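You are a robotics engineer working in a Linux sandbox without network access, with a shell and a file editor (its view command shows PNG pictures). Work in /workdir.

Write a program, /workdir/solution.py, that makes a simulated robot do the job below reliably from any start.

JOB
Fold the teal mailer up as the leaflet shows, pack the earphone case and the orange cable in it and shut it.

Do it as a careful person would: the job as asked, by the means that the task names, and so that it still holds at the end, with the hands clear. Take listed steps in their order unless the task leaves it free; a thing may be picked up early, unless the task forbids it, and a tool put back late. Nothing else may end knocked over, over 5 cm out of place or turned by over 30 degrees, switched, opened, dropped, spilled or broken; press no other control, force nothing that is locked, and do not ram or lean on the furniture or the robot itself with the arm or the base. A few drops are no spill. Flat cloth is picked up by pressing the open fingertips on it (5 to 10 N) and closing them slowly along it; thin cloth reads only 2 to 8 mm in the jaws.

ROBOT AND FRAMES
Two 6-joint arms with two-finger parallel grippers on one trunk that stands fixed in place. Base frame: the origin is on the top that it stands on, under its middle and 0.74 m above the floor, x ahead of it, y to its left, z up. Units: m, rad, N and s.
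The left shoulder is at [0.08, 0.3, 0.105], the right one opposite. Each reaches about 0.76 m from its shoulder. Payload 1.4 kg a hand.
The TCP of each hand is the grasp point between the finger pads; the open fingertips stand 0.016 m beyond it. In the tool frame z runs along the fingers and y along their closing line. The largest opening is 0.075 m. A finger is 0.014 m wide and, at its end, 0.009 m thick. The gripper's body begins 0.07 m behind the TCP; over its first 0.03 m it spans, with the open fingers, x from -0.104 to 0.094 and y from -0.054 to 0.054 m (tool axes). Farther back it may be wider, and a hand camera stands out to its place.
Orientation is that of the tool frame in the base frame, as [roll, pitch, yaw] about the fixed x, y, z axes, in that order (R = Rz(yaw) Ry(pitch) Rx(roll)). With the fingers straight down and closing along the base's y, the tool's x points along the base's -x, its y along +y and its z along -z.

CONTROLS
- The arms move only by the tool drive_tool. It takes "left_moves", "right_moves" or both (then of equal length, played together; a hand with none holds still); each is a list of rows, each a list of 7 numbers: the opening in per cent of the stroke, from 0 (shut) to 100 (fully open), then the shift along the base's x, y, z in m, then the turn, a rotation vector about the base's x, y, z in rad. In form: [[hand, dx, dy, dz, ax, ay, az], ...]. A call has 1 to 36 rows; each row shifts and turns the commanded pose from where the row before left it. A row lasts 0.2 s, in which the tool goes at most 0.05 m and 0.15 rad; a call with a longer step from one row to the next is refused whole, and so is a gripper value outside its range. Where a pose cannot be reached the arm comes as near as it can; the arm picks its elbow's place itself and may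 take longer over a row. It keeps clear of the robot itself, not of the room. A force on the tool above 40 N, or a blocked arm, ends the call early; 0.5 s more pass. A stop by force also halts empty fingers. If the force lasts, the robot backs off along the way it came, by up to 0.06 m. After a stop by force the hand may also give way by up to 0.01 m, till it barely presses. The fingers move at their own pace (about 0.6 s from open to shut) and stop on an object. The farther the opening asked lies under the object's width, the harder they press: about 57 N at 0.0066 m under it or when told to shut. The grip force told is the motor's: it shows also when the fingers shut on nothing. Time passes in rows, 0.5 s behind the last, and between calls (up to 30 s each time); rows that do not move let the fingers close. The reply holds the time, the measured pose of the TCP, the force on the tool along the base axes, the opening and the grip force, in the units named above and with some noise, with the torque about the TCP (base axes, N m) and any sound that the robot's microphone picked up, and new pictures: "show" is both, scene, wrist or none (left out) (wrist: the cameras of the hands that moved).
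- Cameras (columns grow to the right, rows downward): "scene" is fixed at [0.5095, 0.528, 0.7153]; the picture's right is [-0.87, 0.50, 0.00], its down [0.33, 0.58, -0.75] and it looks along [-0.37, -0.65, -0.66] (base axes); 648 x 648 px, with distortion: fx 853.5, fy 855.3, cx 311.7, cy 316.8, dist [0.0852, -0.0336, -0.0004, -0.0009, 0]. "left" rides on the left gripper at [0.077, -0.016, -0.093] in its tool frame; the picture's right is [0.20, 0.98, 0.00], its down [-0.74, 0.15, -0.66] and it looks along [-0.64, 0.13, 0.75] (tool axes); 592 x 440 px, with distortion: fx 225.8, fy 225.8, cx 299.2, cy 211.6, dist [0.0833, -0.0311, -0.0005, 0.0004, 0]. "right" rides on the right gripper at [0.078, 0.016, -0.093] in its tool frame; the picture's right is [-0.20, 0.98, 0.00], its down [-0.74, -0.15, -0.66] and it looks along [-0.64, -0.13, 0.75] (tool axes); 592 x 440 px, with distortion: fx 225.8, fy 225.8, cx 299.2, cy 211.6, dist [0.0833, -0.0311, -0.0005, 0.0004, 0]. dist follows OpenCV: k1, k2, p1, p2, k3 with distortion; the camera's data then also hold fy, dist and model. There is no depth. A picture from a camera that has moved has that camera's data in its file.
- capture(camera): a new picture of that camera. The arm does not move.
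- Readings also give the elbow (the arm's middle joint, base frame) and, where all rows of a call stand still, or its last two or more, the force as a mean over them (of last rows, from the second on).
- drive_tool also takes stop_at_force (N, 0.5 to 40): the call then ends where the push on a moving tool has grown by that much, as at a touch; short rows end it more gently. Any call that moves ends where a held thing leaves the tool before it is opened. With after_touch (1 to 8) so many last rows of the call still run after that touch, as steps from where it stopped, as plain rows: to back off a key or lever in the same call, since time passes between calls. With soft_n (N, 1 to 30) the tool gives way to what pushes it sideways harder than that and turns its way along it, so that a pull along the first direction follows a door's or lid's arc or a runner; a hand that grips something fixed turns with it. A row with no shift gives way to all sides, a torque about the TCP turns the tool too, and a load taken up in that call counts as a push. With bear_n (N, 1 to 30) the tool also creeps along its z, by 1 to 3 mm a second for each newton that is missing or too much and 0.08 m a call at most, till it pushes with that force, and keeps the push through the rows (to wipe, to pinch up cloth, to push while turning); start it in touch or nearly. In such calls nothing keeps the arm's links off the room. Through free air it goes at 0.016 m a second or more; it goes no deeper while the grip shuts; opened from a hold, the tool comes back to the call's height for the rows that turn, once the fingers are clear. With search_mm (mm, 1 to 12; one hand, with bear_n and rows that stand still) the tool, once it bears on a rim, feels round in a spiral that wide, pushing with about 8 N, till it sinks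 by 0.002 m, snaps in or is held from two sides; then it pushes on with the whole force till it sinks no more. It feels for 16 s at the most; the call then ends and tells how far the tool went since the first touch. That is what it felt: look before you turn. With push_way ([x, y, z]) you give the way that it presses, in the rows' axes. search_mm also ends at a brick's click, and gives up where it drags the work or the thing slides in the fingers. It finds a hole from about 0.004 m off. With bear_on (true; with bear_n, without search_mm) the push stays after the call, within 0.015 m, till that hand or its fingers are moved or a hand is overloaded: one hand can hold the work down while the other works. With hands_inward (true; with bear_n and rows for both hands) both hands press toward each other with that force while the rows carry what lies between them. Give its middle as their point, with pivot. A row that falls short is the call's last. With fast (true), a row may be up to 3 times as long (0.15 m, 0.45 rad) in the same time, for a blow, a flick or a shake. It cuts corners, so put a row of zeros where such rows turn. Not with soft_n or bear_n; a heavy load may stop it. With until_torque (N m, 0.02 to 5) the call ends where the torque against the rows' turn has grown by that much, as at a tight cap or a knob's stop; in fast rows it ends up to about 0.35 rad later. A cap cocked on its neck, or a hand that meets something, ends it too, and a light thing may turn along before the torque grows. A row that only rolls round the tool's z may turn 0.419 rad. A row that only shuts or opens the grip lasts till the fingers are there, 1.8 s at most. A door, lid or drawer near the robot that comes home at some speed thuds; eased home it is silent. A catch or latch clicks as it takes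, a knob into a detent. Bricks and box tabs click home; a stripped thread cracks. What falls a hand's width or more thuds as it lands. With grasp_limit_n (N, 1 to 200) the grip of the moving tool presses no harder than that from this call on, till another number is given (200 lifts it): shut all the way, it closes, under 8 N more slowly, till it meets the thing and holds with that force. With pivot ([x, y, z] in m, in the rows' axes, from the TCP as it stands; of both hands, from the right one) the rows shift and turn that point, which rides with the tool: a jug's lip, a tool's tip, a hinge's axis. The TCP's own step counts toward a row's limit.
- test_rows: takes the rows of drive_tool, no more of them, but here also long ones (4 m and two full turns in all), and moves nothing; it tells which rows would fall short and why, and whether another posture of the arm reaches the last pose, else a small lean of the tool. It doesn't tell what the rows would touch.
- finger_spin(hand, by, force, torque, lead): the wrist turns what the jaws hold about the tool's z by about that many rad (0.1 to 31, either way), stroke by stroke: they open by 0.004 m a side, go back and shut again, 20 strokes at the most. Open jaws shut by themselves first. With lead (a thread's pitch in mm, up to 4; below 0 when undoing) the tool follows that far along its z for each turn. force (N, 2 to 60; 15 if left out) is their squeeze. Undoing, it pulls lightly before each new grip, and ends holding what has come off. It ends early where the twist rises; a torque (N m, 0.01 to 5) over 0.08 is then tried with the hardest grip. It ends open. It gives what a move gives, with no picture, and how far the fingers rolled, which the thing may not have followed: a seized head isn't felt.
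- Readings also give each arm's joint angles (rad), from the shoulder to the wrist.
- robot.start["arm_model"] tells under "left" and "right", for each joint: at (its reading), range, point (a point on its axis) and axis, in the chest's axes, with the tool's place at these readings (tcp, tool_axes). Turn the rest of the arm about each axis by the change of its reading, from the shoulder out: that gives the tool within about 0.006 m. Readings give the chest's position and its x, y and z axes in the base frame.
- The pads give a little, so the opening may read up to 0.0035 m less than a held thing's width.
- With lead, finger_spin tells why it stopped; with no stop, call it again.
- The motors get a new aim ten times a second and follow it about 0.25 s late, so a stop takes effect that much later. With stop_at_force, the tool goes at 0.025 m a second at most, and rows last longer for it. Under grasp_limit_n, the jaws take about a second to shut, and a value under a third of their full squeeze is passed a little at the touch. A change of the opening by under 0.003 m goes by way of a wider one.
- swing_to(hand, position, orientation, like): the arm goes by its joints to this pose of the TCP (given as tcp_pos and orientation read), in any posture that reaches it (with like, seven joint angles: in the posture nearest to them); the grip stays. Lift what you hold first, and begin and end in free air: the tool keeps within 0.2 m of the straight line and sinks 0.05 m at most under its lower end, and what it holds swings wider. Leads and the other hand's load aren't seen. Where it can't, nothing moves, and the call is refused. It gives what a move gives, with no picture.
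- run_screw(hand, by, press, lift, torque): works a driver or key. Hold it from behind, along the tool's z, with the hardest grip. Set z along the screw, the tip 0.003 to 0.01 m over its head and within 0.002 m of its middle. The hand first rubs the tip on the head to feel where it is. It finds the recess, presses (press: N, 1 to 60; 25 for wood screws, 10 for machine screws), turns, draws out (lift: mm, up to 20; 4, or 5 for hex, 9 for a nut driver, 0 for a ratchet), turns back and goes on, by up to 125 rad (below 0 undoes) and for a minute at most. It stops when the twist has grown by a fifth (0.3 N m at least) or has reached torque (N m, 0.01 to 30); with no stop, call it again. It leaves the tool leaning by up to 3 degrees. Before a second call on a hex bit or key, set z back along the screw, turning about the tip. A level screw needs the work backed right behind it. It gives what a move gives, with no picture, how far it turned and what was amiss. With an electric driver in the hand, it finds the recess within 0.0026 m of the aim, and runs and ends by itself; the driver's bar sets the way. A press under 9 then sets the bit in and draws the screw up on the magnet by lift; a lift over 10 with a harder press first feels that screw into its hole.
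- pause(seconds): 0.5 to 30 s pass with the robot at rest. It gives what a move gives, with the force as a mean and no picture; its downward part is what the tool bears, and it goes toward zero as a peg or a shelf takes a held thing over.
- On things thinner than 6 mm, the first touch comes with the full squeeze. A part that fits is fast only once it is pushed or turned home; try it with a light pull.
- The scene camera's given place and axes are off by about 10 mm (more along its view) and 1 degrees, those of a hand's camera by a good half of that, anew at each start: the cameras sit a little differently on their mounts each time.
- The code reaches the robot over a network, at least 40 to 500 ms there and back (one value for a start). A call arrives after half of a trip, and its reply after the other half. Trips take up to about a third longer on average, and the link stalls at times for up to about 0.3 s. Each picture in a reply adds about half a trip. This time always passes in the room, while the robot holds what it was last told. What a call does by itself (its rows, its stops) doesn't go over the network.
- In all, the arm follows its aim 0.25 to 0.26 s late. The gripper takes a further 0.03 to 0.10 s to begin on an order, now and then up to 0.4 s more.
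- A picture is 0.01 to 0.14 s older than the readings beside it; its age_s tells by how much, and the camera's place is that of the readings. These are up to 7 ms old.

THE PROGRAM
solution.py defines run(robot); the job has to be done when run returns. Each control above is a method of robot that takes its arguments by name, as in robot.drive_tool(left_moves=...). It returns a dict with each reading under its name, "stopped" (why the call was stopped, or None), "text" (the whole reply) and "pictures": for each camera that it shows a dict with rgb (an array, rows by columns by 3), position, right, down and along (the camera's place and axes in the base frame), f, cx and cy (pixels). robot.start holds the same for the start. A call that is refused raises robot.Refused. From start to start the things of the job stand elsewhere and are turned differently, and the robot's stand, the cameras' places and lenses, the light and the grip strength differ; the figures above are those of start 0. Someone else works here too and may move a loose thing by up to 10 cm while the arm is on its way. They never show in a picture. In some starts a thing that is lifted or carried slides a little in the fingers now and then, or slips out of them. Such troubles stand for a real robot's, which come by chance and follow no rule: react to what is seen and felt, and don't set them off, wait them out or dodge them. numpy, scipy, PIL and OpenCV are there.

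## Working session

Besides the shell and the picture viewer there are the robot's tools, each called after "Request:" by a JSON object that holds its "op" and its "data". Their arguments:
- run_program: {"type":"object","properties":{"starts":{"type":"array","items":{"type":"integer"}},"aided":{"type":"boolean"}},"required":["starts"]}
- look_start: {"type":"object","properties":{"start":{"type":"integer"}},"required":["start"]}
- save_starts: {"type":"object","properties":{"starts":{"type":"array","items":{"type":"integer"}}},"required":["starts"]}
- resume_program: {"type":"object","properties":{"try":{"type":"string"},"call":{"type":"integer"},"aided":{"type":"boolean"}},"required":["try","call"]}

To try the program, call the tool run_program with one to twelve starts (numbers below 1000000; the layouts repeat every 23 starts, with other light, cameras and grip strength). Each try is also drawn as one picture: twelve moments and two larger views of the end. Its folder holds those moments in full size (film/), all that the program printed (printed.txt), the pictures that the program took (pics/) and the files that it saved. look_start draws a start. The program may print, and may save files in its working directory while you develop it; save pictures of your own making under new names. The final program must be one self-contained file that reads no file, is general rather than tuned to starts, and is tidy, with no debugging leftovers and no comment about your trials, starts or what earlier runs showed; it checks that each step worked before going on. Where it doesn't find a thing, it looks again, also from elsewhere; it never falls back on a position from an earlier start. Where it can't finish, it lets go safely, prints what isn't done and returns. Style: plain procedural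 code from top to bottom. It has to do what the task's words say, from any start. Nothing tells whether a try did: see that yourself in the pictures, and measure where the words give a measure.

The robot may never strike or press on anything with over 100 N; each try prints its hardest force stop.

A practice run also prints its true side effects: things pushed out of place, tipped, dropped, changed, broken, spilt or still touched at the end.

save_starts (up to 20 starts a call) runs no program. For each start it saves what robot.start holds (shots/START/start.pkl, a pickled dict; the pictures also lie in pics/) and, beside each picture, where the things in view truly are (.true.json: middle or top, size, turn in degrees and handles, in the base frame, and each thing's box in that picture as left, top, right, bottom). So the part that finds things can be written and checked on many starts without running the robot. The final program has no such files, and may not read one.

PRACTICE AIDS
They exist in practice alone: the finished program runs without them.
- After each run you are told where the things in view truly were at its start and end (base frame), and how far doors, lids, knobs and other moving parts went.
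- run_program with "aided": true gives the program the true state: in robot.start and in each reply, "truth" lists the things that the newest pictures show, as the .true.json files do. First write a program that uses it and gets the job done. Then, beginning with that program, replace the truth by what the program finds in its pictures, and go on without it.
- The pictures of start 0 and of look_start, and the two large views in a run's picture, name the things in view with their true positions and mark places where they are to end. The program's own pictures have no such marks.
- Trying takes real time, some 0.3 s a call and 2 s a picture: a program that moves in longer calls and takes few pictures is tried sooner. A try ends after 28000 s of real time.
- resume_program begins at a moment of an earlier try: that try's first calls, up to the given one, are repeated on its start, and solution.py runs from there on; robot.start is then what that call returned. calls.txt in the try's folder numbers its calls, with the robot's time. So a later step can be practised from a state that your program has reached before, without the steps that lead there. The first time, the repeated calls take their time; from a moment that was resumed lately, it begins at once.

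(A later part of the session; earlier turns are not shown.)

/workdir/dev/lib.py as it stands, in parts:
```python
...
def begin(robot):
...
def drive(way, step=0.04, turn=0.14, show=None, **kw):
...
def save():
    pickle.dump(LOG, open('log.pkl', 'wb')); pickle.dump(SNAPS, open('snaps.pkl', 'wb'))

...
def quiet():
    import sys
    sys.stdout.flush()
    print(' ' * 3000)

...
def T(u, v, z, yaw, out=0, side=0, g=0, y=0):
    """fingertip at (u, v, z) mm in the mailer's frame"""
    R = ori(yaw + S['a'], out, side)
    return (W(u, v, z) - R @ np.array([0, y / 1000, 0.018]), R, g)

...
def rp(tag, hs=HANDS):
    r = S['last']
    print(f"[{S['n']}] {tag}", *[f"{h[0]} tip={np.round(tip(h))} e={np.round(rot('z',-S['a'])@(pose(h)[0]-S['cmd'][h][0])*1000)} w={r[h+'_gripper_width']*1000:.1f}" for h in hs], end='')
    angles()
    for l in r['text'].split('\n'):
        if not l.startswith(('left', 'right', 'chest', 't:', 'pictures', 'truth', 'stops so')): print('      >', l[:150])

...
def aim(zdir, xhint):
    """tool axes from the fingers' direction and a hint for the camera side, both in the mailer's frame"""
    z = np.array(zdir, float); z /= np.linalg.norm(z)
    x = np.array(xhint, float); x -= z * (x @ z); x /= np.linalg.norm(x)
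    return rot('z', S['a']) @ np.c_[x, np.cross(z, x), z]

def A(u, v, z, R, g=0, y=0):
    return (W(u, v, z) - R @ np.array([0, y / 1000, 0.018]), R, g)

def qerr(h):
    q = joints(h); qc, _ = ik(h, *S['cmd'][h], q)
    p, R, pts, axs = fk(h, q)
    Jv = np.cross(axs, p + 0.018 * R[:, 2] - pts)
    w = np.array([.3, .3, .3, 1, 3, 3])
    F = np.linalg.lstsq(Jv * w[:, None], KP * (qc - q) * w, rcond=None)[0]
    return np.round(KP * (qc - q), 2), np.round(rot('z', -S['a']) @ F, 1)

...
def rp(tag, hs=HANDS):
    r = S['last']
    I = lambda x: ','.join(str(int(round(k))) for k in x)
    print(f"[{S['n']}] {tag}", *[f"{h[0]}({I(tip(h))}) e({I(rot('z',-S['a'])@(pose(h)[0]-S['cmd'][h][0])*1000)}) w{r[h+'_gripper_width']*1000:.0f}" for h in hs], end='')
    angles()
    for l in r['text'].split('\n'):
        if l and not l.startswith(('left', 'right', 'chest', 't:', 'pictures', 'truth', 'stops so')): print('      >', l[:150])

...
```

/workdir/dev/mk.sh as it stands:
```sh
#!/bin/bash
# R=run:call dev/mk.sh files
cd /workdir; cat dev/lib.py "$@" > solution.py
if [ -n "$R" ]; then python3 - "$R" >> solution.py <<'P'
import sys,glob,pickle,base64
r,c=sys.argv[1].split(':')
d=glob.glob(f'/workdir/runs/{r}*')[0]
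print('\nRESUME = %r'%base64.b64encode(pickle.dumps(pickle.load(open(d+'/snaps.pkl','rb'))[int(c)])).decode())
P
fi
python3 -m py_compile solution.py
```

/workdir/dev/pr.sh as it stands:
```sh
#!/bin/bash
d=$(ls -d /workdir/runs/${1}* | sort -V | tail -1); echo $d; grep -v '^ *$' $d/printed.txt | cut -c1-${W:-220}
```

Request:
{"op": "resume_program", "data": {"try": "021_start16", "call": 8, "aided": true}}

```text
start 16: the program ran to its end; ended at 59 s after 30 calls; force stops 0; side effects: none; picture: runs/023_start16/film.png
truly, at the start (base frame, m): teal mailer middle [0.182, -0.076, 0.002], turned 77.0 degrees; earphone case middle [0.148, 0.215, 0.01], turned 98.0 degrees; teal mailer inside top [0.179, -0.075, 0.003], turned 77.0 degrees; orange cable middle [0.228, -0.438, 0.009], turned 178.0 degrees; yellow cloth middle [0.181, -0.615, 0.006]; teal mailer right inner wall middle [0.226, 0.113, 0.002], turned to 0.0 degrees (shut 90.0, open 0.0); blue towel middle [-0.093, -0.617, 0.01]; teal mailer right wall top middle [0.218, 0.08, 0.002], turned to 0.0 degrees (shut 90.0, open 0.0); teal mailer left inner wall middle [0.139, -0.265, 0.002], turned to 0.0 degrees (shut 90.0, open 0.0); teal mailer right front ear middle [0.292, 0.017, 0.002], turned to -0.0 degrees (shut 90.0, open 0.0); teal mailer right outer wall middle [0.21, 0.046, 0.002], turned to -0.0 degrees (shut 90.0, open 0.0); teal mailer left wall top middle [0.147, -0.232, 0.002], turned to 0.0 degrees (shut 90.0, open 0.0); teal mailer left front ear middle [0.241, -0.207, 0.002], turned to -0.0 degrees (shut 90.0, open 0.0); teal mailer left outer wall middle [0.155, -0.198, 0.002], turned to -0.0 degrees (shut 90.0, open 0.0); teal mailer right back ear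 middle [0.123, 0.056, 0.002], turned to 0.0 degrees (shut 90.0, open 0.0); teal mailer left back ear middle [0.072, -0.169, 0.002], turned to 0.0 degrees (shut 90.0, open 0.0)
truly, at the end (base frame, m): teal mailer middle [0.352, -0.003, 0.005], turned 91.0 degrees; earphone case middle [0.148, 0.215, 0.01], turned 98.0 degrees; teal mailer inside top [0.348, -0.003, 0.006], turned 91.0 degrees; orange cable middle [0.228, -0.438, 0.009], turned 178.0 degrees; teal mailer back wall middle [0.265, -0.004, 0.008], turned to 14.7 degrees (shut 90.0, open 0.0); teal mailer right front ear middle [0.437, 0.112, 0.019], turned to 18.5 degrees (shut 90.0, open 0.0); teal mailer right wall top middle [0.35, 0.157, 0.006], turned to 0.0 degrees (shut 90.0, open 0.0); teal mailer right inner wall middle [0.35, 0.191, 0.006], turned to -0.0 degrees (shut 90.0, open 0.0); teal mailer front wall middle [0.44, -0.002, 0.011], turned to 1.2 degrees (shut 90.0, open 0.0); teal mailer left outer wall middle [0.354, -0.128, 0.006], turned to 0.6 degrees (shut 90.0, open 0.0); teal mailer right outer wall middle [0.351, 0.122, 0.006], turned to 0.6 degrees (shut 90.0, open 0.0); teal mailer left back ear middle [0.268, -0.119, 0.007], turned to 0.1 degrees (shut 90.0, open 0.0); teal mailer lid middle [0.18, -0.005, 0.023], turned to -0.8 degrees (shut 90.0, open 0.0); teal mailer right back ear middle [0.265, 0.111, 0.007], turned to 0.0 degrees (shut 90.0, open 0.0); teal mailer left wall top middle [0.354, -0.163, 0.006], turned to 0.0 degrees (shut 90.0, open 0.0); teal mailer left front ear middle [0.44, -0.117, 0.011], turned to -1.1 degrees (shut 90.0, open 0.0)
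truly, parts that move: teal mailer right inner wall turns from 90 (shut) to 0 (open) degrees: 0 at the start, 0 to 0 on the way, -0 at the end; teal mailer right wall top turns from 90 (shut) to 0 (open) degrees: 0 at the start, 0 to 0 on the way, 0 at the end; teal mailer left inner wall turns from 90 (shut) to 0 (open) degrees: 0 at the start, 0 to 0 on the way, 0 at the end; teal mailer right front ear turns from 90 (shut) to 0 (open) degrees: -0 at the start, -1.6 to 34.1 on the way, 18.5 at the end; teal mailer right outer wall turns from 90 (shut) to 0 (open) degrees: -0 at the start, -0 to 1.7 on the way, 0.6 at the end; teal mailer left wall top turns from 90 (shut) to 0 (open) degrees: 0 at the start, 0 to 0 on the way, 0 at the end; teal mailer left front ear turns from 90 (shut) to 0 (open) degrees: -0 at the start, -1.3 to -0 on the way, -1.1 at the end; teal mailer left outer wall turns from 90 (shut) to 0 (open) degrees: -0 at the start, -0 to 2.4 on the way, 0.6 at the end
```

```bash
cd /workdir; dev/pr.sh
```

```text
/workdir/runs/023_start16
[9] ready l(99,61,25) e(1,1,0) w0 r(-154,-129,48) e(0,1,1) w75   [355, 0, 2] 90.0 0 EFl=-2
[10] press l(100,60,-16) e(2,0,7) w0   [357, 0, 7] 90.0 13 EFl=-2
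[11] under r(-161,-89,48) e(1,0,1) w75   [357, 0, 7] 90.0 13 EFl=-2
[12] release l(98,62,19) e(0,1,-6) w0 r(-161,-89,48) e(1,0,1) w75   [356, 0, 5] 90.0 9 EFl=-2
[14] hold l(-15,24,0) e(28,-29,41) w48 r(-161,-90,48) e(1,0,1) w75   [356, 0, 2] 90.0 0 B=8 EFl=-2 L=3 Wr=11
[15] lift r(-153,-86,62) e(-5,-2,-8) w75   [356, 0, 2] 90.0 0 B=11 EFl=-2 L=4 Wr=22
[16] lift r(-130,-85,89) e(-10,0,-8) w75   [356, 0, 2] 90.0 0 B=24 EFl=-2 L=8 Wr=26
[17] lift r(-105,-85,105) e(-12,0,-6) w75   [356, 0, 2] 90.0 0 B=38 EFl=-2 L=9 Wr=26
[18] lift r(-86,-84,111) e(-13,1,-4) w75   [356, 0, 2] 90.0 0 B=47 EFl=-2 L=9 Wr=26
[20] back r(-89,-182,97) e(-3,2,0) w75   [356, 0, 2] 90.0 0 B=17 EFl=-2 Wr=11
[23] hold l(92,147,45) e(-2,-2,2) w75 r(-28,-17,0) e(14,33,45) w0   [356, 0, 2] 90.0 0 B=17 EFl=-2 Wr=11
[24] under l(98,55,-2) e(1,-1,-1) w75   [356, 0, 2] 90.0 0 B=17 EFl=-2 Wr=11
[26] fold 0 l(97,56,23) e(-2,-1,-7) w75   [356, 0, 2] 90.0 0 B=17 EFl=18 F=2 Wr=11
[27] fold 25 l(96,58,32) e(-1,1,-16) w75   [356, 0, 2] 90.0 0 B=17 EFl=28 F=5 Wr=11
[28] fold 50 l(92,60,47) e(5,3,-17) w75   [355, 0, 7] 90.0 6 B=17 EFl=29 F=6 Wr=11
[29] fold 75 l(86,62,57) e(13,5,-17) w75   [355, 0, 11] 90.0 10 B=17 EFl=29 F=7 Or=2 Wr=11
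[30] fold 100 l(76,65,59) e(21,8,-18) w75   [353, 1, 12] 91.0 11 B=16 EFl=31 F=7 Ol=2 Or=2 Wr=11
[31] fold 125 l(60,69,52) e(22,12,-19) w75   [351, 2, 11] 92.0 10 B=15 EFl=31 F=4 Ol=2 Or=2 Wr=11
[32] fold 150 l(52,71,46) e(27,14,-13) w75   [350, 2, 8] 93.0 7 B=15 EFl=31 F=3 Or=2 Wr=11
[33] fold 172 l(45,71,33) e(27,14,-12) w75   [346, 1, 3] 95.0 2 B=16 EFl=32 F=6 Wr=11
[34] fold 190 l(44,69,27) e(28,12,-5) w75   [345, 1, 2] 95.0 0 B=16 EFl=34 F=5 Wr=11
[36] back l(89,152,93) e(-1,-3,0) w75 r(-32,-19,0) e(10,31,44) w0   [352, -3, 2] 91.0 0 B=14 EFl=18
```

```bash
cd /workdir; cat > dev/e9.py <<'P'

def run(robot):
    begin(robot)
    def F(): print('        F',qerr('left')[1])
    L=lambda v,z:T(88,v,z,-10,5,-15)
    drive([{'left':L(130,75)},{'left':L(60,75)},{'left':L(70,35)}])
    for way in [[(110,30)],[(125,12)],[(128,0)],[(125,-8)],[(122,-18)],[(118,-28)]]:
        drive([{'left':L(*w)} for w in way],step=0.012); rp('push',['left']); F()
        drive([{'left':L(112,20)},{'left':L(75,40)}],step=0.015); rp('   off',['left'])
    R=aim([0,-0.77,-0.64],[-1,0,0])
    L2=lambda v,z:A(90,v,z,R)
    drive([{'left':L(100,80)},{'left':L2(185,50)},{'left':L2(180,-50)},{'left':L2(120,-50)}]); rp('under',['left'])
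    for v,z in [(112,0),(95,30),(150,0),(80,30),(150,20)]:
        drive([{'left':L2(v,z)}],step=0.015); rp('move',['left'])
    L=lambda u,v,z:T(u,v,z,-60,0,0)
    drive([{'left':L(100,170,90)},{'left':L(-80,160,60)},{'left':L(-75,160,-2),'step':0.01}])
    for u in (-60,-50,-40,-30,-20):
        drive([{'left':L(u,160,-2)}],step=0.01); rp('shove'); F()
    save(); quiet()
P
R=019:26 dev/mk.sh dev/e9.py; python3 dev/dry.py 10
```

```text
dry ok
```

Request:
{"op": "resume_program", "data": {"try": "019_start10", "call": 26, "aided": true}}

```text
start 10: the program ran to its end; ended at 109 s after 25 calls; force stops 0; side effects: parcel is still touched; parcel right side is still touched; picture: runs/024_start10/film.png
truly, at the start (base frame, m): teal mailer middle [0.232, -0.033, 0.002], turned 95.0 degrees; earphone case middle [0.114, 0.174, 0.01], turned 78.0 degrees; teal mailer inside top [0.228, -0.034, 0.003], turned 95.0 degrees; orange cable middle [0.206, -0.419, 0.009], turned -145.0 degrees; yellow cloth middle [0.181, -0.615, 0.006]; teal mailer right front ear middle [0.308, 0.089, 0.002], turned to -0.0 degrees (shut 90.0, open 0.0); teal mailer right inner wall middle [0.215, 0.16, 0.002], turned to 0.0 degrees (shut 90.0, open 0.0); teal mailer right wall top middle [0.218, 0.126, 0.002], turned to 0.0 degrees (shut 90.0, open 0.0); teal mailer right outer wall middle [0.221, 0.091, 0.002], turned to -0.0 degrees (shut 90.0, open 0.0); teal mailer left inner wall middle [0.248, -0.227, 0.002], turned to 0.0 degrees (shut 90.0, open 0.0); blue towel middle [-0.093, -0.617, 0.01]; teal mailer left wall top middle [0.245, -0.193, 0.002], turned to 0.0 degrees (shut 90.0, open 0.0); teal mailer front wall middle [0.319, -0.026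, 0.002], turned to 0.0 degrees (shut 90.0, open 0.0); teal mailer right back ear middle [0.135, 0.074, 0.002], turned to 0.0 degrees (shut 90.0, open 0.0); teal mailer left outer wall middle [0.242, -0.158, 0.002], turned to -0.0 degrees (shut 90.0, open 0.0); teal mailer left back ear middle [0.155, -0.155, 0.002], turned to 0.0 degrees (shut 90.0, open 0.0)
truly, at the end (base frame, m): teal mailer middle [0.335, -0.001, 0.002], turned 88.0 degrees; earphone case middle [0.114, 0.174, 0.01], turned 78.0 degrees; teal mailer inside top [0.331, -0.001, 0.003], turned 88.0 degrees; orange cable middle [0.206, -0.419, 0.009], turned -145.0 degrees; teal mailer right back ear middle [0.253, 0.117, 0.002], turned to 0.3 degrees (shut 90.0, open 0.0); teal mailer right wall top middle [0.342, 0.159, 0.002], turned to 0.1 degrees (shut 90.0, open 0.0); teal mailer right outer wall middle [0.34, 0.124, 0.002], turned to -0.0 degrees (shut 90.0, open 0.0); teal mailer left outer wall middle [0.329, -0.126, 0.002], turned to 0.1 degrees (shut 90.0, open 0.0); teal mailer right inner wall middle [0.343, 0.193, 0.002], turned to 0.0 degrees (shut 90.0, open 0.0); teal mailer back wall middle [0.247, 0.003, 0.002], turned to 0.0 degrees (shut 90.0, open 0.0); teal mailer left back ear middle [0.243, -0.112, 0.002], turned to 0.1 degrees (shut 90.0, open 0.0); teal mailer left wall top middle [0.328, -0.161, 0.002], turned to 0.0 degrees (shut 90.0, open 0.0); teal mailer front wall middle [0.422, -0.005, 0.001], turned to -0.3 degrees (shut 90.0, open 0.0); teal mailer right lid wing middle [0.165, 0.112, 0.002], turned to 0.0 degrees (shut 90.0, open 0.0); teal mailer left front ear middle [0.416, -0.12, 0.001], turned to 0.0 degrees (shut 90.0, open 0.0); teal mailer left inner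 wall middle [0.326, -0.195, 0.002], turned to 0.0 degrees (shut 90.0, open 0.0)
truly, parts that move: teal mailer right front ear turns from 90 (shut) to 0 (open) degrees: -0 at the start, -49.7 to 171.9 on the way, 20.5 at the end; teal mailer right inner wall turns from 90 (shut) to 0 (open) degrees: 0 at the start, 0 to 0 on the way, 0 at the end; teal mailer right wall top turns from 90 (shut) to 0 (open) degrees: 0 at the start, 0 to 0.1 on the way, 0.1 at the end; teal mailer right outer wall turns from 90 (shut) to 0 (open) degrees: -0 at the start, -0 to -0 on the way, -0 at the end; teal mailer left inner wall turns from 90 (shut) to 0 (open) degrees: 0 at the start, 0 to 0 on the way, 0 at the end; teal mailer left wall top turns from 90 (shut) to 0 (open) degrees: 0 at the start, 0 to 0 on the way, 0 at the end; teal mailer front wall turns from 90 (shut) to 0 (open) degrees: 0 at the start, -2.4 to 1.3 on the way, -0.3 at the end; teal mailer right back ear turns from 90 (shut) to 0 (open) degrees: 0 at the start, 0 to 0.3 on the way, 0.3 at the end
```

```bash
cd /workdir; dev/pr.sh
```

```text
/workdir/runs/024_start10
[28] push l(89,108,30) e(1,-2,0) w0   [331, -1, 2] 90.0 0 EFl=44
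        F [0.1 0.6 0.4]
[29]    off l(90,76,42) e(2,1,2) w0   [331, -1, 2] 90.0 0 EFl=67
[30] push l(88,122,11) e(0,-2,-1) w0   [331, -1, 2] 90.0 0 EFl=10
        F [0.1 0.8 0.4]
[31]    off l(89,75,42) e(1,0,2) w0   [331, -1, 2] 90.0 0 EFl=42
[32] push l(88,125,0) e(0,-2,-1) w0   [331, -1, 2] 90.0 0 EFl=-5
        F [0.1 0.8 0.4]
[33]    off l(90,76,41) e(2,1,1) w0   [331, -1, 2] 90.0 0 EFl=26
[34] push l(89,122,-8) e(1,-2,0) w0   [331, -1, 2] 90.0 0 EFl=-16
        F [0.1 0.6 0.3]
[35]    off l(90,76,41) e(2,1,1) w0   [331, -1, 2] 90.0 0 EFl=15
[36] push l(89,118,-16) e(1,-3,2) w0   [331, -1, 2] 90.0 0 EFl=-35 F=-2
        F [ 0.2  0.6 -0.8]
[37]    off l(89,76,42) e(1,1,2) w0   [331, -1, 2] 90.0 0 EFl=-4 F=-2
[38] push l(88,113,-20) e(0,-4,8) w0   [331, -1, 2] 90.0 0 EFl=-50 F=-2
        F [ 0.4  0.2 -2.9]
[39]    off l(89,75,42) e(1,0,2) w0   [331, -1, 2] 90.0 0 EFl=-11 F=-2
[40] under l(90,120,-51) e(0,0,-1) w0   [331, -1, 2] 90.0 0 EFl=-11 F=-2
[41] move l(90,113,-3) e(1,1,-3) w0   [331, -1, 2] 90.0 0 EFl=37
[42] move l(89,100,20) e(-1,5,-9) w0   [331, -1, 2] 90.0 0 EFl=73
[43] move l(91,150,2) e(1,0,2) w0   [331, -1, 2] 90.0 0 EFl=9
[44] move l(89,86,22) e(-1,6,-8) w0   [331, -1, 2] 90.0 0 EFl=105
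[45] move l(91,150,20) e(1,0,0) w0   [331, -1, 2] 90.0 0 EFl=20
[47] shove l(-66,160,-1) e(-6,0,1) w0 r(-17,-37,5) e(43,43,49) w74   [331, -1, 2] 90.0 0 
        F [ 0.9  0.1 -0.3]
[48] shove l(-64,160,-1) e(-13,0,1) w0 r(-17,-37,5) e(43,43,49) w74   [331, -1, 2] 90.0 0 
        F [ 2.1  0.6 -1.1]
[49] shove l(-63,160,-1) e(-21,0,1) w0 r(-17,-37,5) e(43,43,49) w74   [331, -1, 2] 90.0 0 
        F [ 3.3  0.9 -1.5]
[50] shove l(-60,161,0) e(-28,1,2) w0 r(-17,-37,5) e(44,43,49) w74   [333, -1, 2] 89.0 0 
        F [ 4.4  1.2 -1.3]
[51] shove l(-53,162,0) e(-31,2,2) w0 r(-16,-37,5) e(44,43,49) w74   [335, -1, 2] 88.0 0 
        F [ 4.9  1.3 -1.2]
```

```bash
cd /workdir; ls; ls dev runs; wc -l dev/*.py; cat dev/lib.py
```

```text
__pycache__
dev
pics
runs
shots
solution.py
start0
dev:
col.pkl
col2.pkl
crop.py
dry.py
e1.py
e2.py
e3.py
e4.py
e5.py
e6.py
e7.py
e8.py
e9.py
fitcol.py
fitcol2.py
fitcol3.py
geo0.py
lib.py
mk.sh
p1.py
p2.py
pr.sh
rect.py
sheet.py
spheres.pkl
top.py

runs:
002_start1
004_start16
005_start16
006_start16
007_start10
008_start10
009_start10
010_start10
011_start10
012_start10
013_start10
014_start10
015_start19
016_start19
017_start10
018_start10
019_start10
020_start16
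021_start16
022_start16
023_start16
024_start10
    7 dev/crop.py
   41 dev/dry.py
   21 dev/e1.py
   18 dev/e2.py
   17 dev/e3.py
   24 dev/e4.py
   19 dev/e5.py
   35 dev/e6.py
   21 dev/e7.py
   13 dev/e8.py
   19 dev/e9.py
   23 dev/fitcol.py
   39 dev/fitcol2.py
   26 dev/fitcol3.py
   17 dev/geo0.py
  316 dev/lib.py
   15 dev/p1.py
   35 dev/p2.py
   18 dev/rect.py
   20 dev/sheet.py
   16 dev/top.py
  760 total
import numpy as np, cv2, pickle
from scipy.spatial.transform import Rotation as Rot
np.set_printoptions(precision=4, suppress=True, linewidth=170)
HANDS = ('left', 'right')
DOWN = np.diag([-1.0, 1.0, -1.0])
S = {}
LOG = []
SNAPS = {}

def rot(axis, deg):
    a = np.array({'x': [1, 0, 0], 'y': [0, 1, 0], 'z': [0, 0, 1]}[axis] if isinstance(axis, str) else axis, float)
    return Rot.from_rotvec(a / np.linalg.norm(a) * np.radians(deg)).as_matrix()

def pose(h, r=None):
    r = r or S['last']
    return np.array(r[h + '_tcp_pos']), Rot.from_euler('xyz', r[h + '_orientation']).as_matrix()

def begin(robot):
    S.update(robot=robot, last=robot.start, cmd={h: pose(h, robot.start) for h in HANDS},
             grip={h: min(100, robot.start[h + '_gripper_width'] / 0.075 * 100) for h in HANDS}, truth={}, n=0)
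    for h in HANDS:
        if S['grip'][h] < 8: S['grip'][h] = 0
    note(robot.start)
    load_arms(robot.start) if 'arm_model' in robot.start else load_arms(ARMS0)
    if 'RESUME' in globals():
        import base64
        S.update(pickle.loads(base64.b64decode(RESUME)))

def snap():
    import copy
    SNAPS[S['n']] = copy.deepcopy({k: v for k, v in S.items() if k not in ('robot', 'last')})

def wait(t):
    S['n'] += 1
    r = note(S['robot'].pause(seconds=t)); snap()
    return r

def note(r):
    if 'left_tcp_pos' in r: S['last'] = r
    t = r.get('truth')
    if t:
        for x in (t['things'] if isinstance(t, dict) else t):
            S['truth'][x['name'].replace('teal mailer ', '')] = dict(x, n=S['n'])
    LOG.append(r)
    return r

def rows_for(start, way, step, turn):
    """way: list of dict hand -> (p, R, grip[, rows])"""
    out = {h: [] for h in start}
    cur = dict(start)
    for w in way:
        n = w.get('n', 1)
        for h in start:
            if h in w:
                p, R = w[h][0], w[h][1]
                n = max(n, int(np.ceil(np.linalg.norm(p - cur[h][0]) / w.get('step', step) - 1e-6)), int(np.ceil(Rot.from_matrix(R @ cur[h][1].T).magnitude() / turn - 1e-6)))
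        for h in start:
            p, R, g = w.get(h, cur[h])
            if g is None: g = cur[h][2]
            d = (np.array(p) - cur[h][0]) / n
            a = Rot.from_matrix(R @ cur[h][1].T).as_rotvec() / n
            out[h] += [[float(g)] + [float(x) for x in d] + [float(x) for x in a]] * n
            cur[h] = (np.array(p, float), R, g)
    return out, cur

def drive(way, step=0.04, turn=0.14, show=None, **kw):
    hs = [h for h in HANDS if any(h in w for w in way)]
    rows, cur = rows_for({h: (*S['cmd'][h], S['grip'][h]) for h in hs}, way, step, turn)
    n = len(rows[hs[0]])
    for i in range(0, n, 36):
        a = {h + '_moves': rows[h][i:i + 36] for h in hs}
        if show and i + 36 >= n: a['show'] = show
        S['n'] += 1
        r = note(S['robot'].drive_tool(**a, **kw))
        if 'out of reach' in r['text']: print('REACH', [l for l in r['text'].split('\n') if 'out of reach' in l])
        if r['stopped'] or 'out of reach' in r['text']:
            print('STOPPED', r['stopped'])
            for h in hs:
                S['cmd'][h] = pose(h); S['grip'][h] = rows[h][i][0]
            snap()
            return r
    for h in hs:
        S['cmd'][h] = cur[h][:2]; S['grip'][h] = cur[h][2]
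    snap()
    return r

def go(h, p, R=None, g=None, **kw):
    return drive([{h: (np.array(p, float), S['cmd'][h][1] if R is None else R, g)}], **kw)

def rep(tag, hs=HANDS):
    r = S['last']
    for h in hs:
        p, R = pose(h)
        print(f"[{S['n']}] {tag} t={r['t']:.1f} {h[0]} p={p*1000} err={np.round((p-S['cmd'][h][0])*1000,1)} rerr={np.round(np.degrees(Rot.from_matrix(R@S['cmd'][h][1].T).as_rotvec()),1)} F={r[h+'_wrist_force']} w={r[h+'_gripper_width']} q={np.round(r[h+'_joint angles'],2)}")

def angles(tag=''):
    T = S['truth']
    m = T.get('teal mailer', {})
    sh = lambda n: ''.join(w[0] for w in n.split())
    print('   ', tag, m.get('centre'), m.get('yaw'), m.get('tilt'), ' '.join(f"{sh(n)}={x['now']:.0f}" for n, x in sorted(T.items()) if 'now' in x and x['n'] == S['n'] and abs(x['now']) >= 0.5))

def cap(c):
    S['n'] += 1
    r = note(S['robot'].capture(camera=c)); snap()
    return r

def save():
    pickle.dump(LOG, open('log.pkl', 'wb')); pickle.dump(SNAPS, open('snaps.pkl', 'wb'))

JOINTS = (0, 1, 3, 4, 5, 6)

def axis_turn(a, t):
    K = np.array([[0, -a[2], a[1]], [a[2], 0, -a[0]], [-a[1], a[0], 0]])
    return np.eye(3) + np.sin(t) * K + (1 - np.cos(t)) * K @ K

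def load_arms(start):
    S['arm'] = {}
    for h in HANDS:
        m = start['arm_model'][h]
        o = np.array(start['chest position'])
        ax = np.array(m['axis'])[list(JOINTS)]
        S['arm'][h] = dict(at=np.array(m['at'])[list(JOINTS)], lim=np.array(m['range'])[list(JOINTS)], pt=np.array(m['point'])[list(JOINTS)] + o,
                           ax=ax / np.linalg.norm(ax, axis=1)[:, None], tcp=np.array(m['tcp']) + o, R=Rot.from_matrix(np.array(m['tool_axes']).T).as_matrix())

def fk(h, q):
    A = S['arm'][h]
    R, t = np.eye(3), np.zeros(3)
    pts, axs = [], []
    for i in range(6):
        pts.append(R @ A['pt'][i] + t); axs.append(R @ A['ax'][i])
        Ri = axis_turn(A['ax'][i], q[i] - A['at'][i])
        t = t + R @ (A['pt'][i] - Ri @ A['pt'][i]); R = R @ Ri
    return R @ A['tcp'] + t, R @ A['R'], np.array(pts), np.array(axs)

def joints(h, r=None):
    return np.array((r or S['last'])[h + '_joint angles'])[list(JOINTS)]

def ik(h, p, R, q=None):
    A = S['arm'][h]
    if q is None:
        d = np.array(p)[:2] - A['pt'][0, :2] - 0.044 * R[:2, 0] - 0.17 * R[:2, 2]
        az = np.arctan2(d[1], d[0]); s = A['ax'][0, 2]
        q = np.array([az * s, 0.3, 1.5, 1.0, 1.57, 0.0])
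    q = np.array(q, float)
    for _ in range(60):
        pp, RR, pts, axs = fk(h, q)
        e = np.r_[p - pp, 0.2 * Rot.from_matrix(R @ RR.T).as_rotvec()]
        if np.linalg.norm(e) < 1e-4: break
        J = np.vstack([np.cross(axs, pp - pts).T, 0.2 * axs.T])
        dq = np.linalg.solve(J.T @ J + 1e-5 * np.eye(6), J.T @ e)
        q += dq * min(1, 0.4 / np.abs(dq).max())
    margin = np.minimum(q - A['lim'][:, 0], A['lim'][:, 1] - q).min()
    return q, (margin if np.linalg.norm(e) < 1e-3 else -9)

def project(cam, P):
    d = np.asarray(P) - cam['position']
    z = d @ cam['along']
    x, y = d @ cam['right'] / z, d @ cam['down'] / z
    k1, k2, p1, p2, k3 = cam['dist']
    r = x * x + y * y
    g = 1 + k1 * r + k2 * r * r + k3 * r ** 3
    return np.stack([cam['f'] * (x * g + 2 * p1 * x * y + p2 * (r + 2 * x * x)) + cam['cx'], cam['fy'] * (y * g + p1 * (r + 2 * y * y) + 2 * p2 * x * y) + cam['cy']], -1)

ARMS0 = {'arm_model': {'left': {'at': [0.00698, 0.44541, 0.0, 1.33186, 1.37881, 1.56155, 0.00628], 'range': [[-2.58309, 3.01942], [-1.53589, 2.05949], [0.0, 0.0], [0.03491, 3.05433], [-1.53589, 1.53589], [0.03491, 3.10669], [-2.05949, 2.05949]], 'point': [[0.06, 0.3, -0.0409], [0.08, 0.2998, 0.0], [0.08, 0.2998, 0.0], [0.1937, 0.2991, 0.2383], [0.4458, 0.2973, 0.2468], [0.4842, 0.2971, 0.1722], [0.4442, 0.297, 0.1375]], 'axis': [[0.0, 0.0, -1.0], [0.0069, 1.0, 0.0], [0.0, 0.0, 0.0], [0.0069, 1.0, 0.0], [0.0069, 1.0, 0.0], [0.9999, -0.0069, -0.0145], [0.0145, 0.0091, 0.9999]], 'slides': [False, False, False, False, False, False, False], 'tcp': [0.3983, 0.2959, 0.0072], 'tool_axes': [[-0.9999, 0.0007, 0.0145], [0.0005, 1.0, -0.0091], [-0.0145, -0.0091, -0.9999]]}, 'right': {'at': [0.00611, 0.46251, 0.0, 1.28282, 1.42262, 1.56608, 0.00803], 'range': [[-2.58309, 3.01942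], [-1.53589, 2.05949], [0.0, 0.0], [0.03491, 3.05433], [-1.53589, 1.53589], [0.03491, 3.10669], [-2.05949, 2.05949]], 'point': [[0.06, -0.3, -0.0409], [0.08, -0.2999, 0.0], [0.08, -0.2999, 0.0], [0.1978, -0.2991, 0.2363], [0.4495, -0.2976, 0.2529], [0.487, -0.2974, 0.1779], [0.4466, -0.2975, 0.1436]], 'axis': [[0.0, 0.0, 1.0], [-0.0062, 1.0, 0.0], [0.0, 0.0, 0.0], [-0.0062, 1.0, 0.0], [-0.0062, 1.0, 0.0], [-0.9996, -0.0062, 0.0262], [-0.0263, 0.0045, -0.9996]], 'slides': [False, False, False, False, False, False, False], 'tcp': [0.3992, -0.2968, 0.0138], 'tool_axes': [[-0.9997, 0.0018, 0.0263], [0.0019, 1.0, 0.0045], [-0.0263, 0.0045, -0.9996]]}}, 'chest position': [-0.0, 0.0002, 0.1051]}

def ori(yaw=0, out=0, side=0):
    """fingers down, turned by yaw; out leans the tips away from the camera side, side leans them to the left"""
    return rot('z', yaw) @ rot('y', -out) @ rot('x', side) @ DOWN

def quiet():
    import sys
    sys.stdout.flush()
    print(' ' * 3000)

def frame():
    m = S['truth']['teal mailer']
    S['c'] = np.array(m['centre'][:2] + [0.0]); S['a'] = m['yaw'] - 90

def W(u, v, z):
    return S['c'] + rot('z', S['a']) @ np.array([u, v, z]) / 1000

def T(u, v, z, yaw, out=0, side=0, g=0, y=0):
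    """fingertip at (u, v, z) mm in the mailer's frame"""
    R = ori(yaw + S['a'], out, side)
    return (W(u, v, z) - R @ np.array([0, y / 1000, 0.018]), R, g)

def tip(h):
    p, R = pose(h)
    return rot('z', -S['a']) @ (p + R[:, 2] * 0.018 - S['c']) * 1000

def rp(tag, hs=HANDS):
    r = S['last']
    print(f"[{S['n']}] {tag}", *[f"{h[0]} tip={np.round(tip(h))} e={np.round(rot('z',-S['a'])@(pose(h)[0]-S['cmd'][h][0])*1000)} w={r[h+'_gripper_width']*1000:.1f}" for h in hs], end='')
    angles()
    for l in r['text'].split('\n'):
        if not l.startswith(('left', 'right', 'chest', 't:', 'pictures', 'truth', 'stops so')): print('      >', l[:150])

def rays(cam, uv):
    K = np.array([[cam['f'], 0, cam['cx']], [0, cam['fy'], cam['cy']], [0, 0, 1]])
    n = cv2.undistortPoints(np.array(uv, float).reshape(-1, 1, 2), K, np.array(cam['dist'], float)).reshape(-1, 2)
    return n[:, :1] * cam['right'] + n[:, 1:] * cam['down'] + cam['along']

KP = np.array([80.0, 80.0, 80.0, 10.0, 10.0, 10.0])

def loaded(h, pose_, F):
    """the command under which the tool stands at pose_ and pushes with F (mailer frame) at its tip"""
    p, R, g = pose_
    q, m = ik(h, p, R)
    _, _, pts, axs = fk(h, q)
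    tau = np.cross(axs, p + 0.018 * R[:, 2] - pts) @ (rot('z', S['a']) @ np.array(F, float))
    p2, R2, _, _ = fk(h, q + tau / KP)
    return p2, R2, g

def aim(zdir, xhint):
    """tool axes from the fingers' direction and a hint for the camera side, both in the mailer's frame"""
    z = np.array(zdir, float); z /= np.linalg.norm(z)
    x = np.array(xhint, float); x -= z * (x @ z); x /= np.linalg.norm(x)
    return rot('z', S['a']) @ np.c_[x, np.cross(z, x), z]

def A(u, v, z, R, g=0, y=0):
    return (W(u, v, z) - R @ np.array([0, y / 1000, 0.018]), R, g)

def qerr(h):
    q = joints(h); qc, _ = ik(h, *S['cmd'][h], q)
    p, R, pts, axs = fk(h, q)
    Jv = np.cross(axs, p + 0.018 * R[:, 2] - pts)
    w = np.array([.3, .3, .3, 1, 3, 3])
    F = np.linalg.lstsq(Jv * w[:, None], KP * (qc - q) * w, rcond=None)[0]
    return np.round(KP * (qc - q), 2), np.round(rot('z', -S['a']) @ F, 1)

SPH = np.array([[1.0, -0.047, -0.041, 0.075, 0.04], [1.0, -0.012, 0.003, 0.165, 0.035], [1.0, -0.001, 0.002, 0.211, 0.038], [1.0, -0.003, -0.006, 0.252, 0.044], [2.0, -0.016, -0.031, -0.002, 0.033], [2.0, -0.054, 0.001, -0.063, 0.039], [2.0, -0.081, 0.003, -0.065, 0.04], [2.0, -0.069, -0.0, 0.001, 0.037], [3.0, -0.046, -0.003, -0.142, 0.028], [3.0, -0.019, 0.017, -0.099, 0.017], [3.0, -0.04, -0.055, -0.095, 0.008], [3.0, -0.098, -0.029, -0.087, 0.012], [3.0, 0.007, 0.04, -0.1, 0.014], [3.0, -0.076, 0.006, -0.026, 0.011], [3.0, -0.038, 0.012, -0.008, 0.008], [3.0, 0.028, -0.01, -0.121, 0.008], [3.0, 0.091, -0.029, -0.109, 0.008]])

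def link_frames(h, q):
    p, R, pts, axs = fk(h, q); s = 1 if h == 'left' else -1
    def F(o, z, y):
        z = z / np.linalg.norm(z); y = y - z * (y @ z); y /= np.linalg.norm(y); return np.c_[np.cross(y, z), y * s, z, o]
    return np.array([F(pts[1], pts[2] - pts[1], axs[1]), F(pts[2], pts[3] - pts[2], axs[1]), F(pts[3], axs[4] * np.sign(axs[4] @ np.cross(axs[1], pts[4] - pts[3])), axs[1]), np.c_[R[:, 0], R[:, 1] * s, R[:, 2], p]])

def spheres(h, q):
    F = link_frames(h, q)[SPH[:, 0].astype(int)]
    return np.einsum('kij,kj->ki', F[..., :3], SPH[:, 1:4]) + F[..., 3]

def self_gap(q, g=None):
    a, b = spheres('left', q['left']), spheres('right', q['right'])
    d = np.linalg.norm(a[:, None] - b, axis=-1) - SPH[:, 4][:, None] - SPH[:, 4]
    i = np.unravel_index(d.argmin(), d.shape)
    return d.min() - 0.004, 'L%d-R%d' % i

def gap(l, r):
    (ql, ml), (qr, mr) = ik('left', *l[:2]), ik('right', *r[:2])
    g = self_gap({'left': ql, 'right': qr})
    return round(g[0] * 1000), g[1], round(ml, 2), round(mr, 2)

def blank_panels():
    """name -> (parent, hinge point, hinge axis, outline), flat, in mm; l is the +v side"""
    box = lambda u0, u1, v0, v1: [(u0, v0), (u1, v0), (u1, v1), (u0, v1)]
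    P = {'base': (None, (0, 0), (0, 1), box(-56.5, 56.5, -93.3, 93.3)),
         'F': ('base', (56.5, 0), (0, -1), [(56.5, -90), (118.7, -90), (118.7, -11), (111, -8), (108, 0), (111, 8), (118.7, 11), (118.7, 90), (56.5, 90)]),
         'B': ('base', (-56.5, 0), (0, 1), box(-119.2, -56.5, -90, 90)),
         'L': ('B', (-119.2, 0), (0, 1), box(-229.1, -119.2, -82, 82)),
         'T': ('L', (-229.1, 0), (0, 1), [(-229.1, -77), (-229.1, 77), (-268, 76), (-280, 71), (-285, 58), (-285, -58), (-280, -71), (-268, -76)])}
    for n, s in (('l', 1), ('r', -1)):
        m = lambda pts, k=1: [(k * u, s * v) for u, v in pts]
        ear = [(58.5, 90), (116, 90), (114.5, 118), (101, 142), (62.5, 142), (58.5, 138)]
        P['EF' + n] = ('F', (0, s * 90), (s, 0), m(ear))
        P['EB' + n] = ('B', (0, s * 90), (s, 0), m(ear, -1))
        P['O' + n] = ('base', (0, s * 93.3), (s, 0), m(box(-57, 57, 93.3, 156.3)))
        P['C' + n] = ('O' + n, (0, s * 156.3), (s, 0), m(box(-53.5, 53.5, 156.3, 163.2)))
        P['I' + n] = ('C' + n, (0, s * 163.2), (s, 0), m([(-53, 163.2), (53, 163.2), (50, 224), (-50, 224)]))
        P['W' + n] = ('L', (0, s * 82), (s, 0), m([(-121, 82), (-124, 95), (-131, 108), (-146, 123), (-168, 135), (-203, 135), (-222, 82)]))
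    return P

PANELS = blank_panels()

def fold(ang):
    """name -> (R, t) that carry flat points (mm) to their folded place"""
    out = {}
    for n, (par, o, ax, _) in PANELS.items():
        R0, t0 = out[par] if par else (np.eye(3), np.zeros(3))
        o = np.array([*o, 1.5]); R = axis_turn(np.array([*ax, 0.0]), np.radians(ang.get(n, 0)))
        out[n] = (R0 @ R, t0 + R0 @ (o - R @ o))
    return out

NAMES = {'front wall': 'F', 'back wall': 'B', 'lid': 'L', 'tuck flap': 'T'}
for _a, _n in (('right', 'l'), ('left', 'r')):
    NAMES.update({f'{_a} front ear': 'EF' + _n, f'{_a} back ear': 'EB' + _n, f'{_a} outer wall': 'O' + _n, f'{_a} wall top': 'C' + _n, f'{_a} inner wall': 'I' + _n, f'{_a} lid wing': 'W' + _n})

def angles(tag=''):
    T = S['truth']
    m = T.get('teal mailer', {})
    print('  ', np.round(np.array(m.get('centre')) * 1000).astype(int).tolist(), m.get('yaw'), m.get('tilt'), ' '.join(f"{NAMES.get(n, n)}={x['now']:.0f}" for n, x in sorted(T.items(), key=lambda k: NAMES.get(k[0], k[0])) if 'now' in x and x['n'] == S['n'] and abs(x['now']) >= 1.5))

def frame():
    if 'DRY' in globals() and S['n']: return
    m = S['truth']['teal mailer']
    S['c'] = np.array(m['centre'][:2] + [0.0]); S['a'] = m['yaw'] - 90

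def rp(tag, hs=HANDS):
    r = S['last']
    I = lambda x: ','.join(str(int(round(k))) for k in x)
    print(f"[{S['n']}] {tag}", *[f"{h[0]}({I(tip(h))}) e({I(rot('z',-S['a'])@(pose(h)[0]-S['cmd'][h][0])*1000)}) w{r[h+'_gripper_width']*1000:.0f}" for h in hs], end='')
    angles()
    for l in r['text'].split('\n'):
        if l and not l.startswith(('left', 'right', 'chest', 't:', 'pictures', 'truth', 'stops so')): print('      >', l[:150])

def hold(h, P, force=18, up=25):
    """P(z) is the pose with the fingertips at height z"""
    drive([{h: P(up)}, {h: P(2), 'step': 0.008}, {h: loaded(h, P(2), [0, 0, -force]), 'step': 0.008}])

def unhold(h, P, up=40):
    drive([{h: P(4), 'step': 0.015}, {h: P(up)}])

def arc(hinge, sign, r, deg, off=0):
    """a point r along a panel that stands at deg, off behind its outer face; sign is the way it lies when flat"""
    c, s = np.cos(np.radians(deg)), np.sin(np.radians(deg))
    return hinge + sign * (r * c + off * s), 1.5 + r * s - off * c
```

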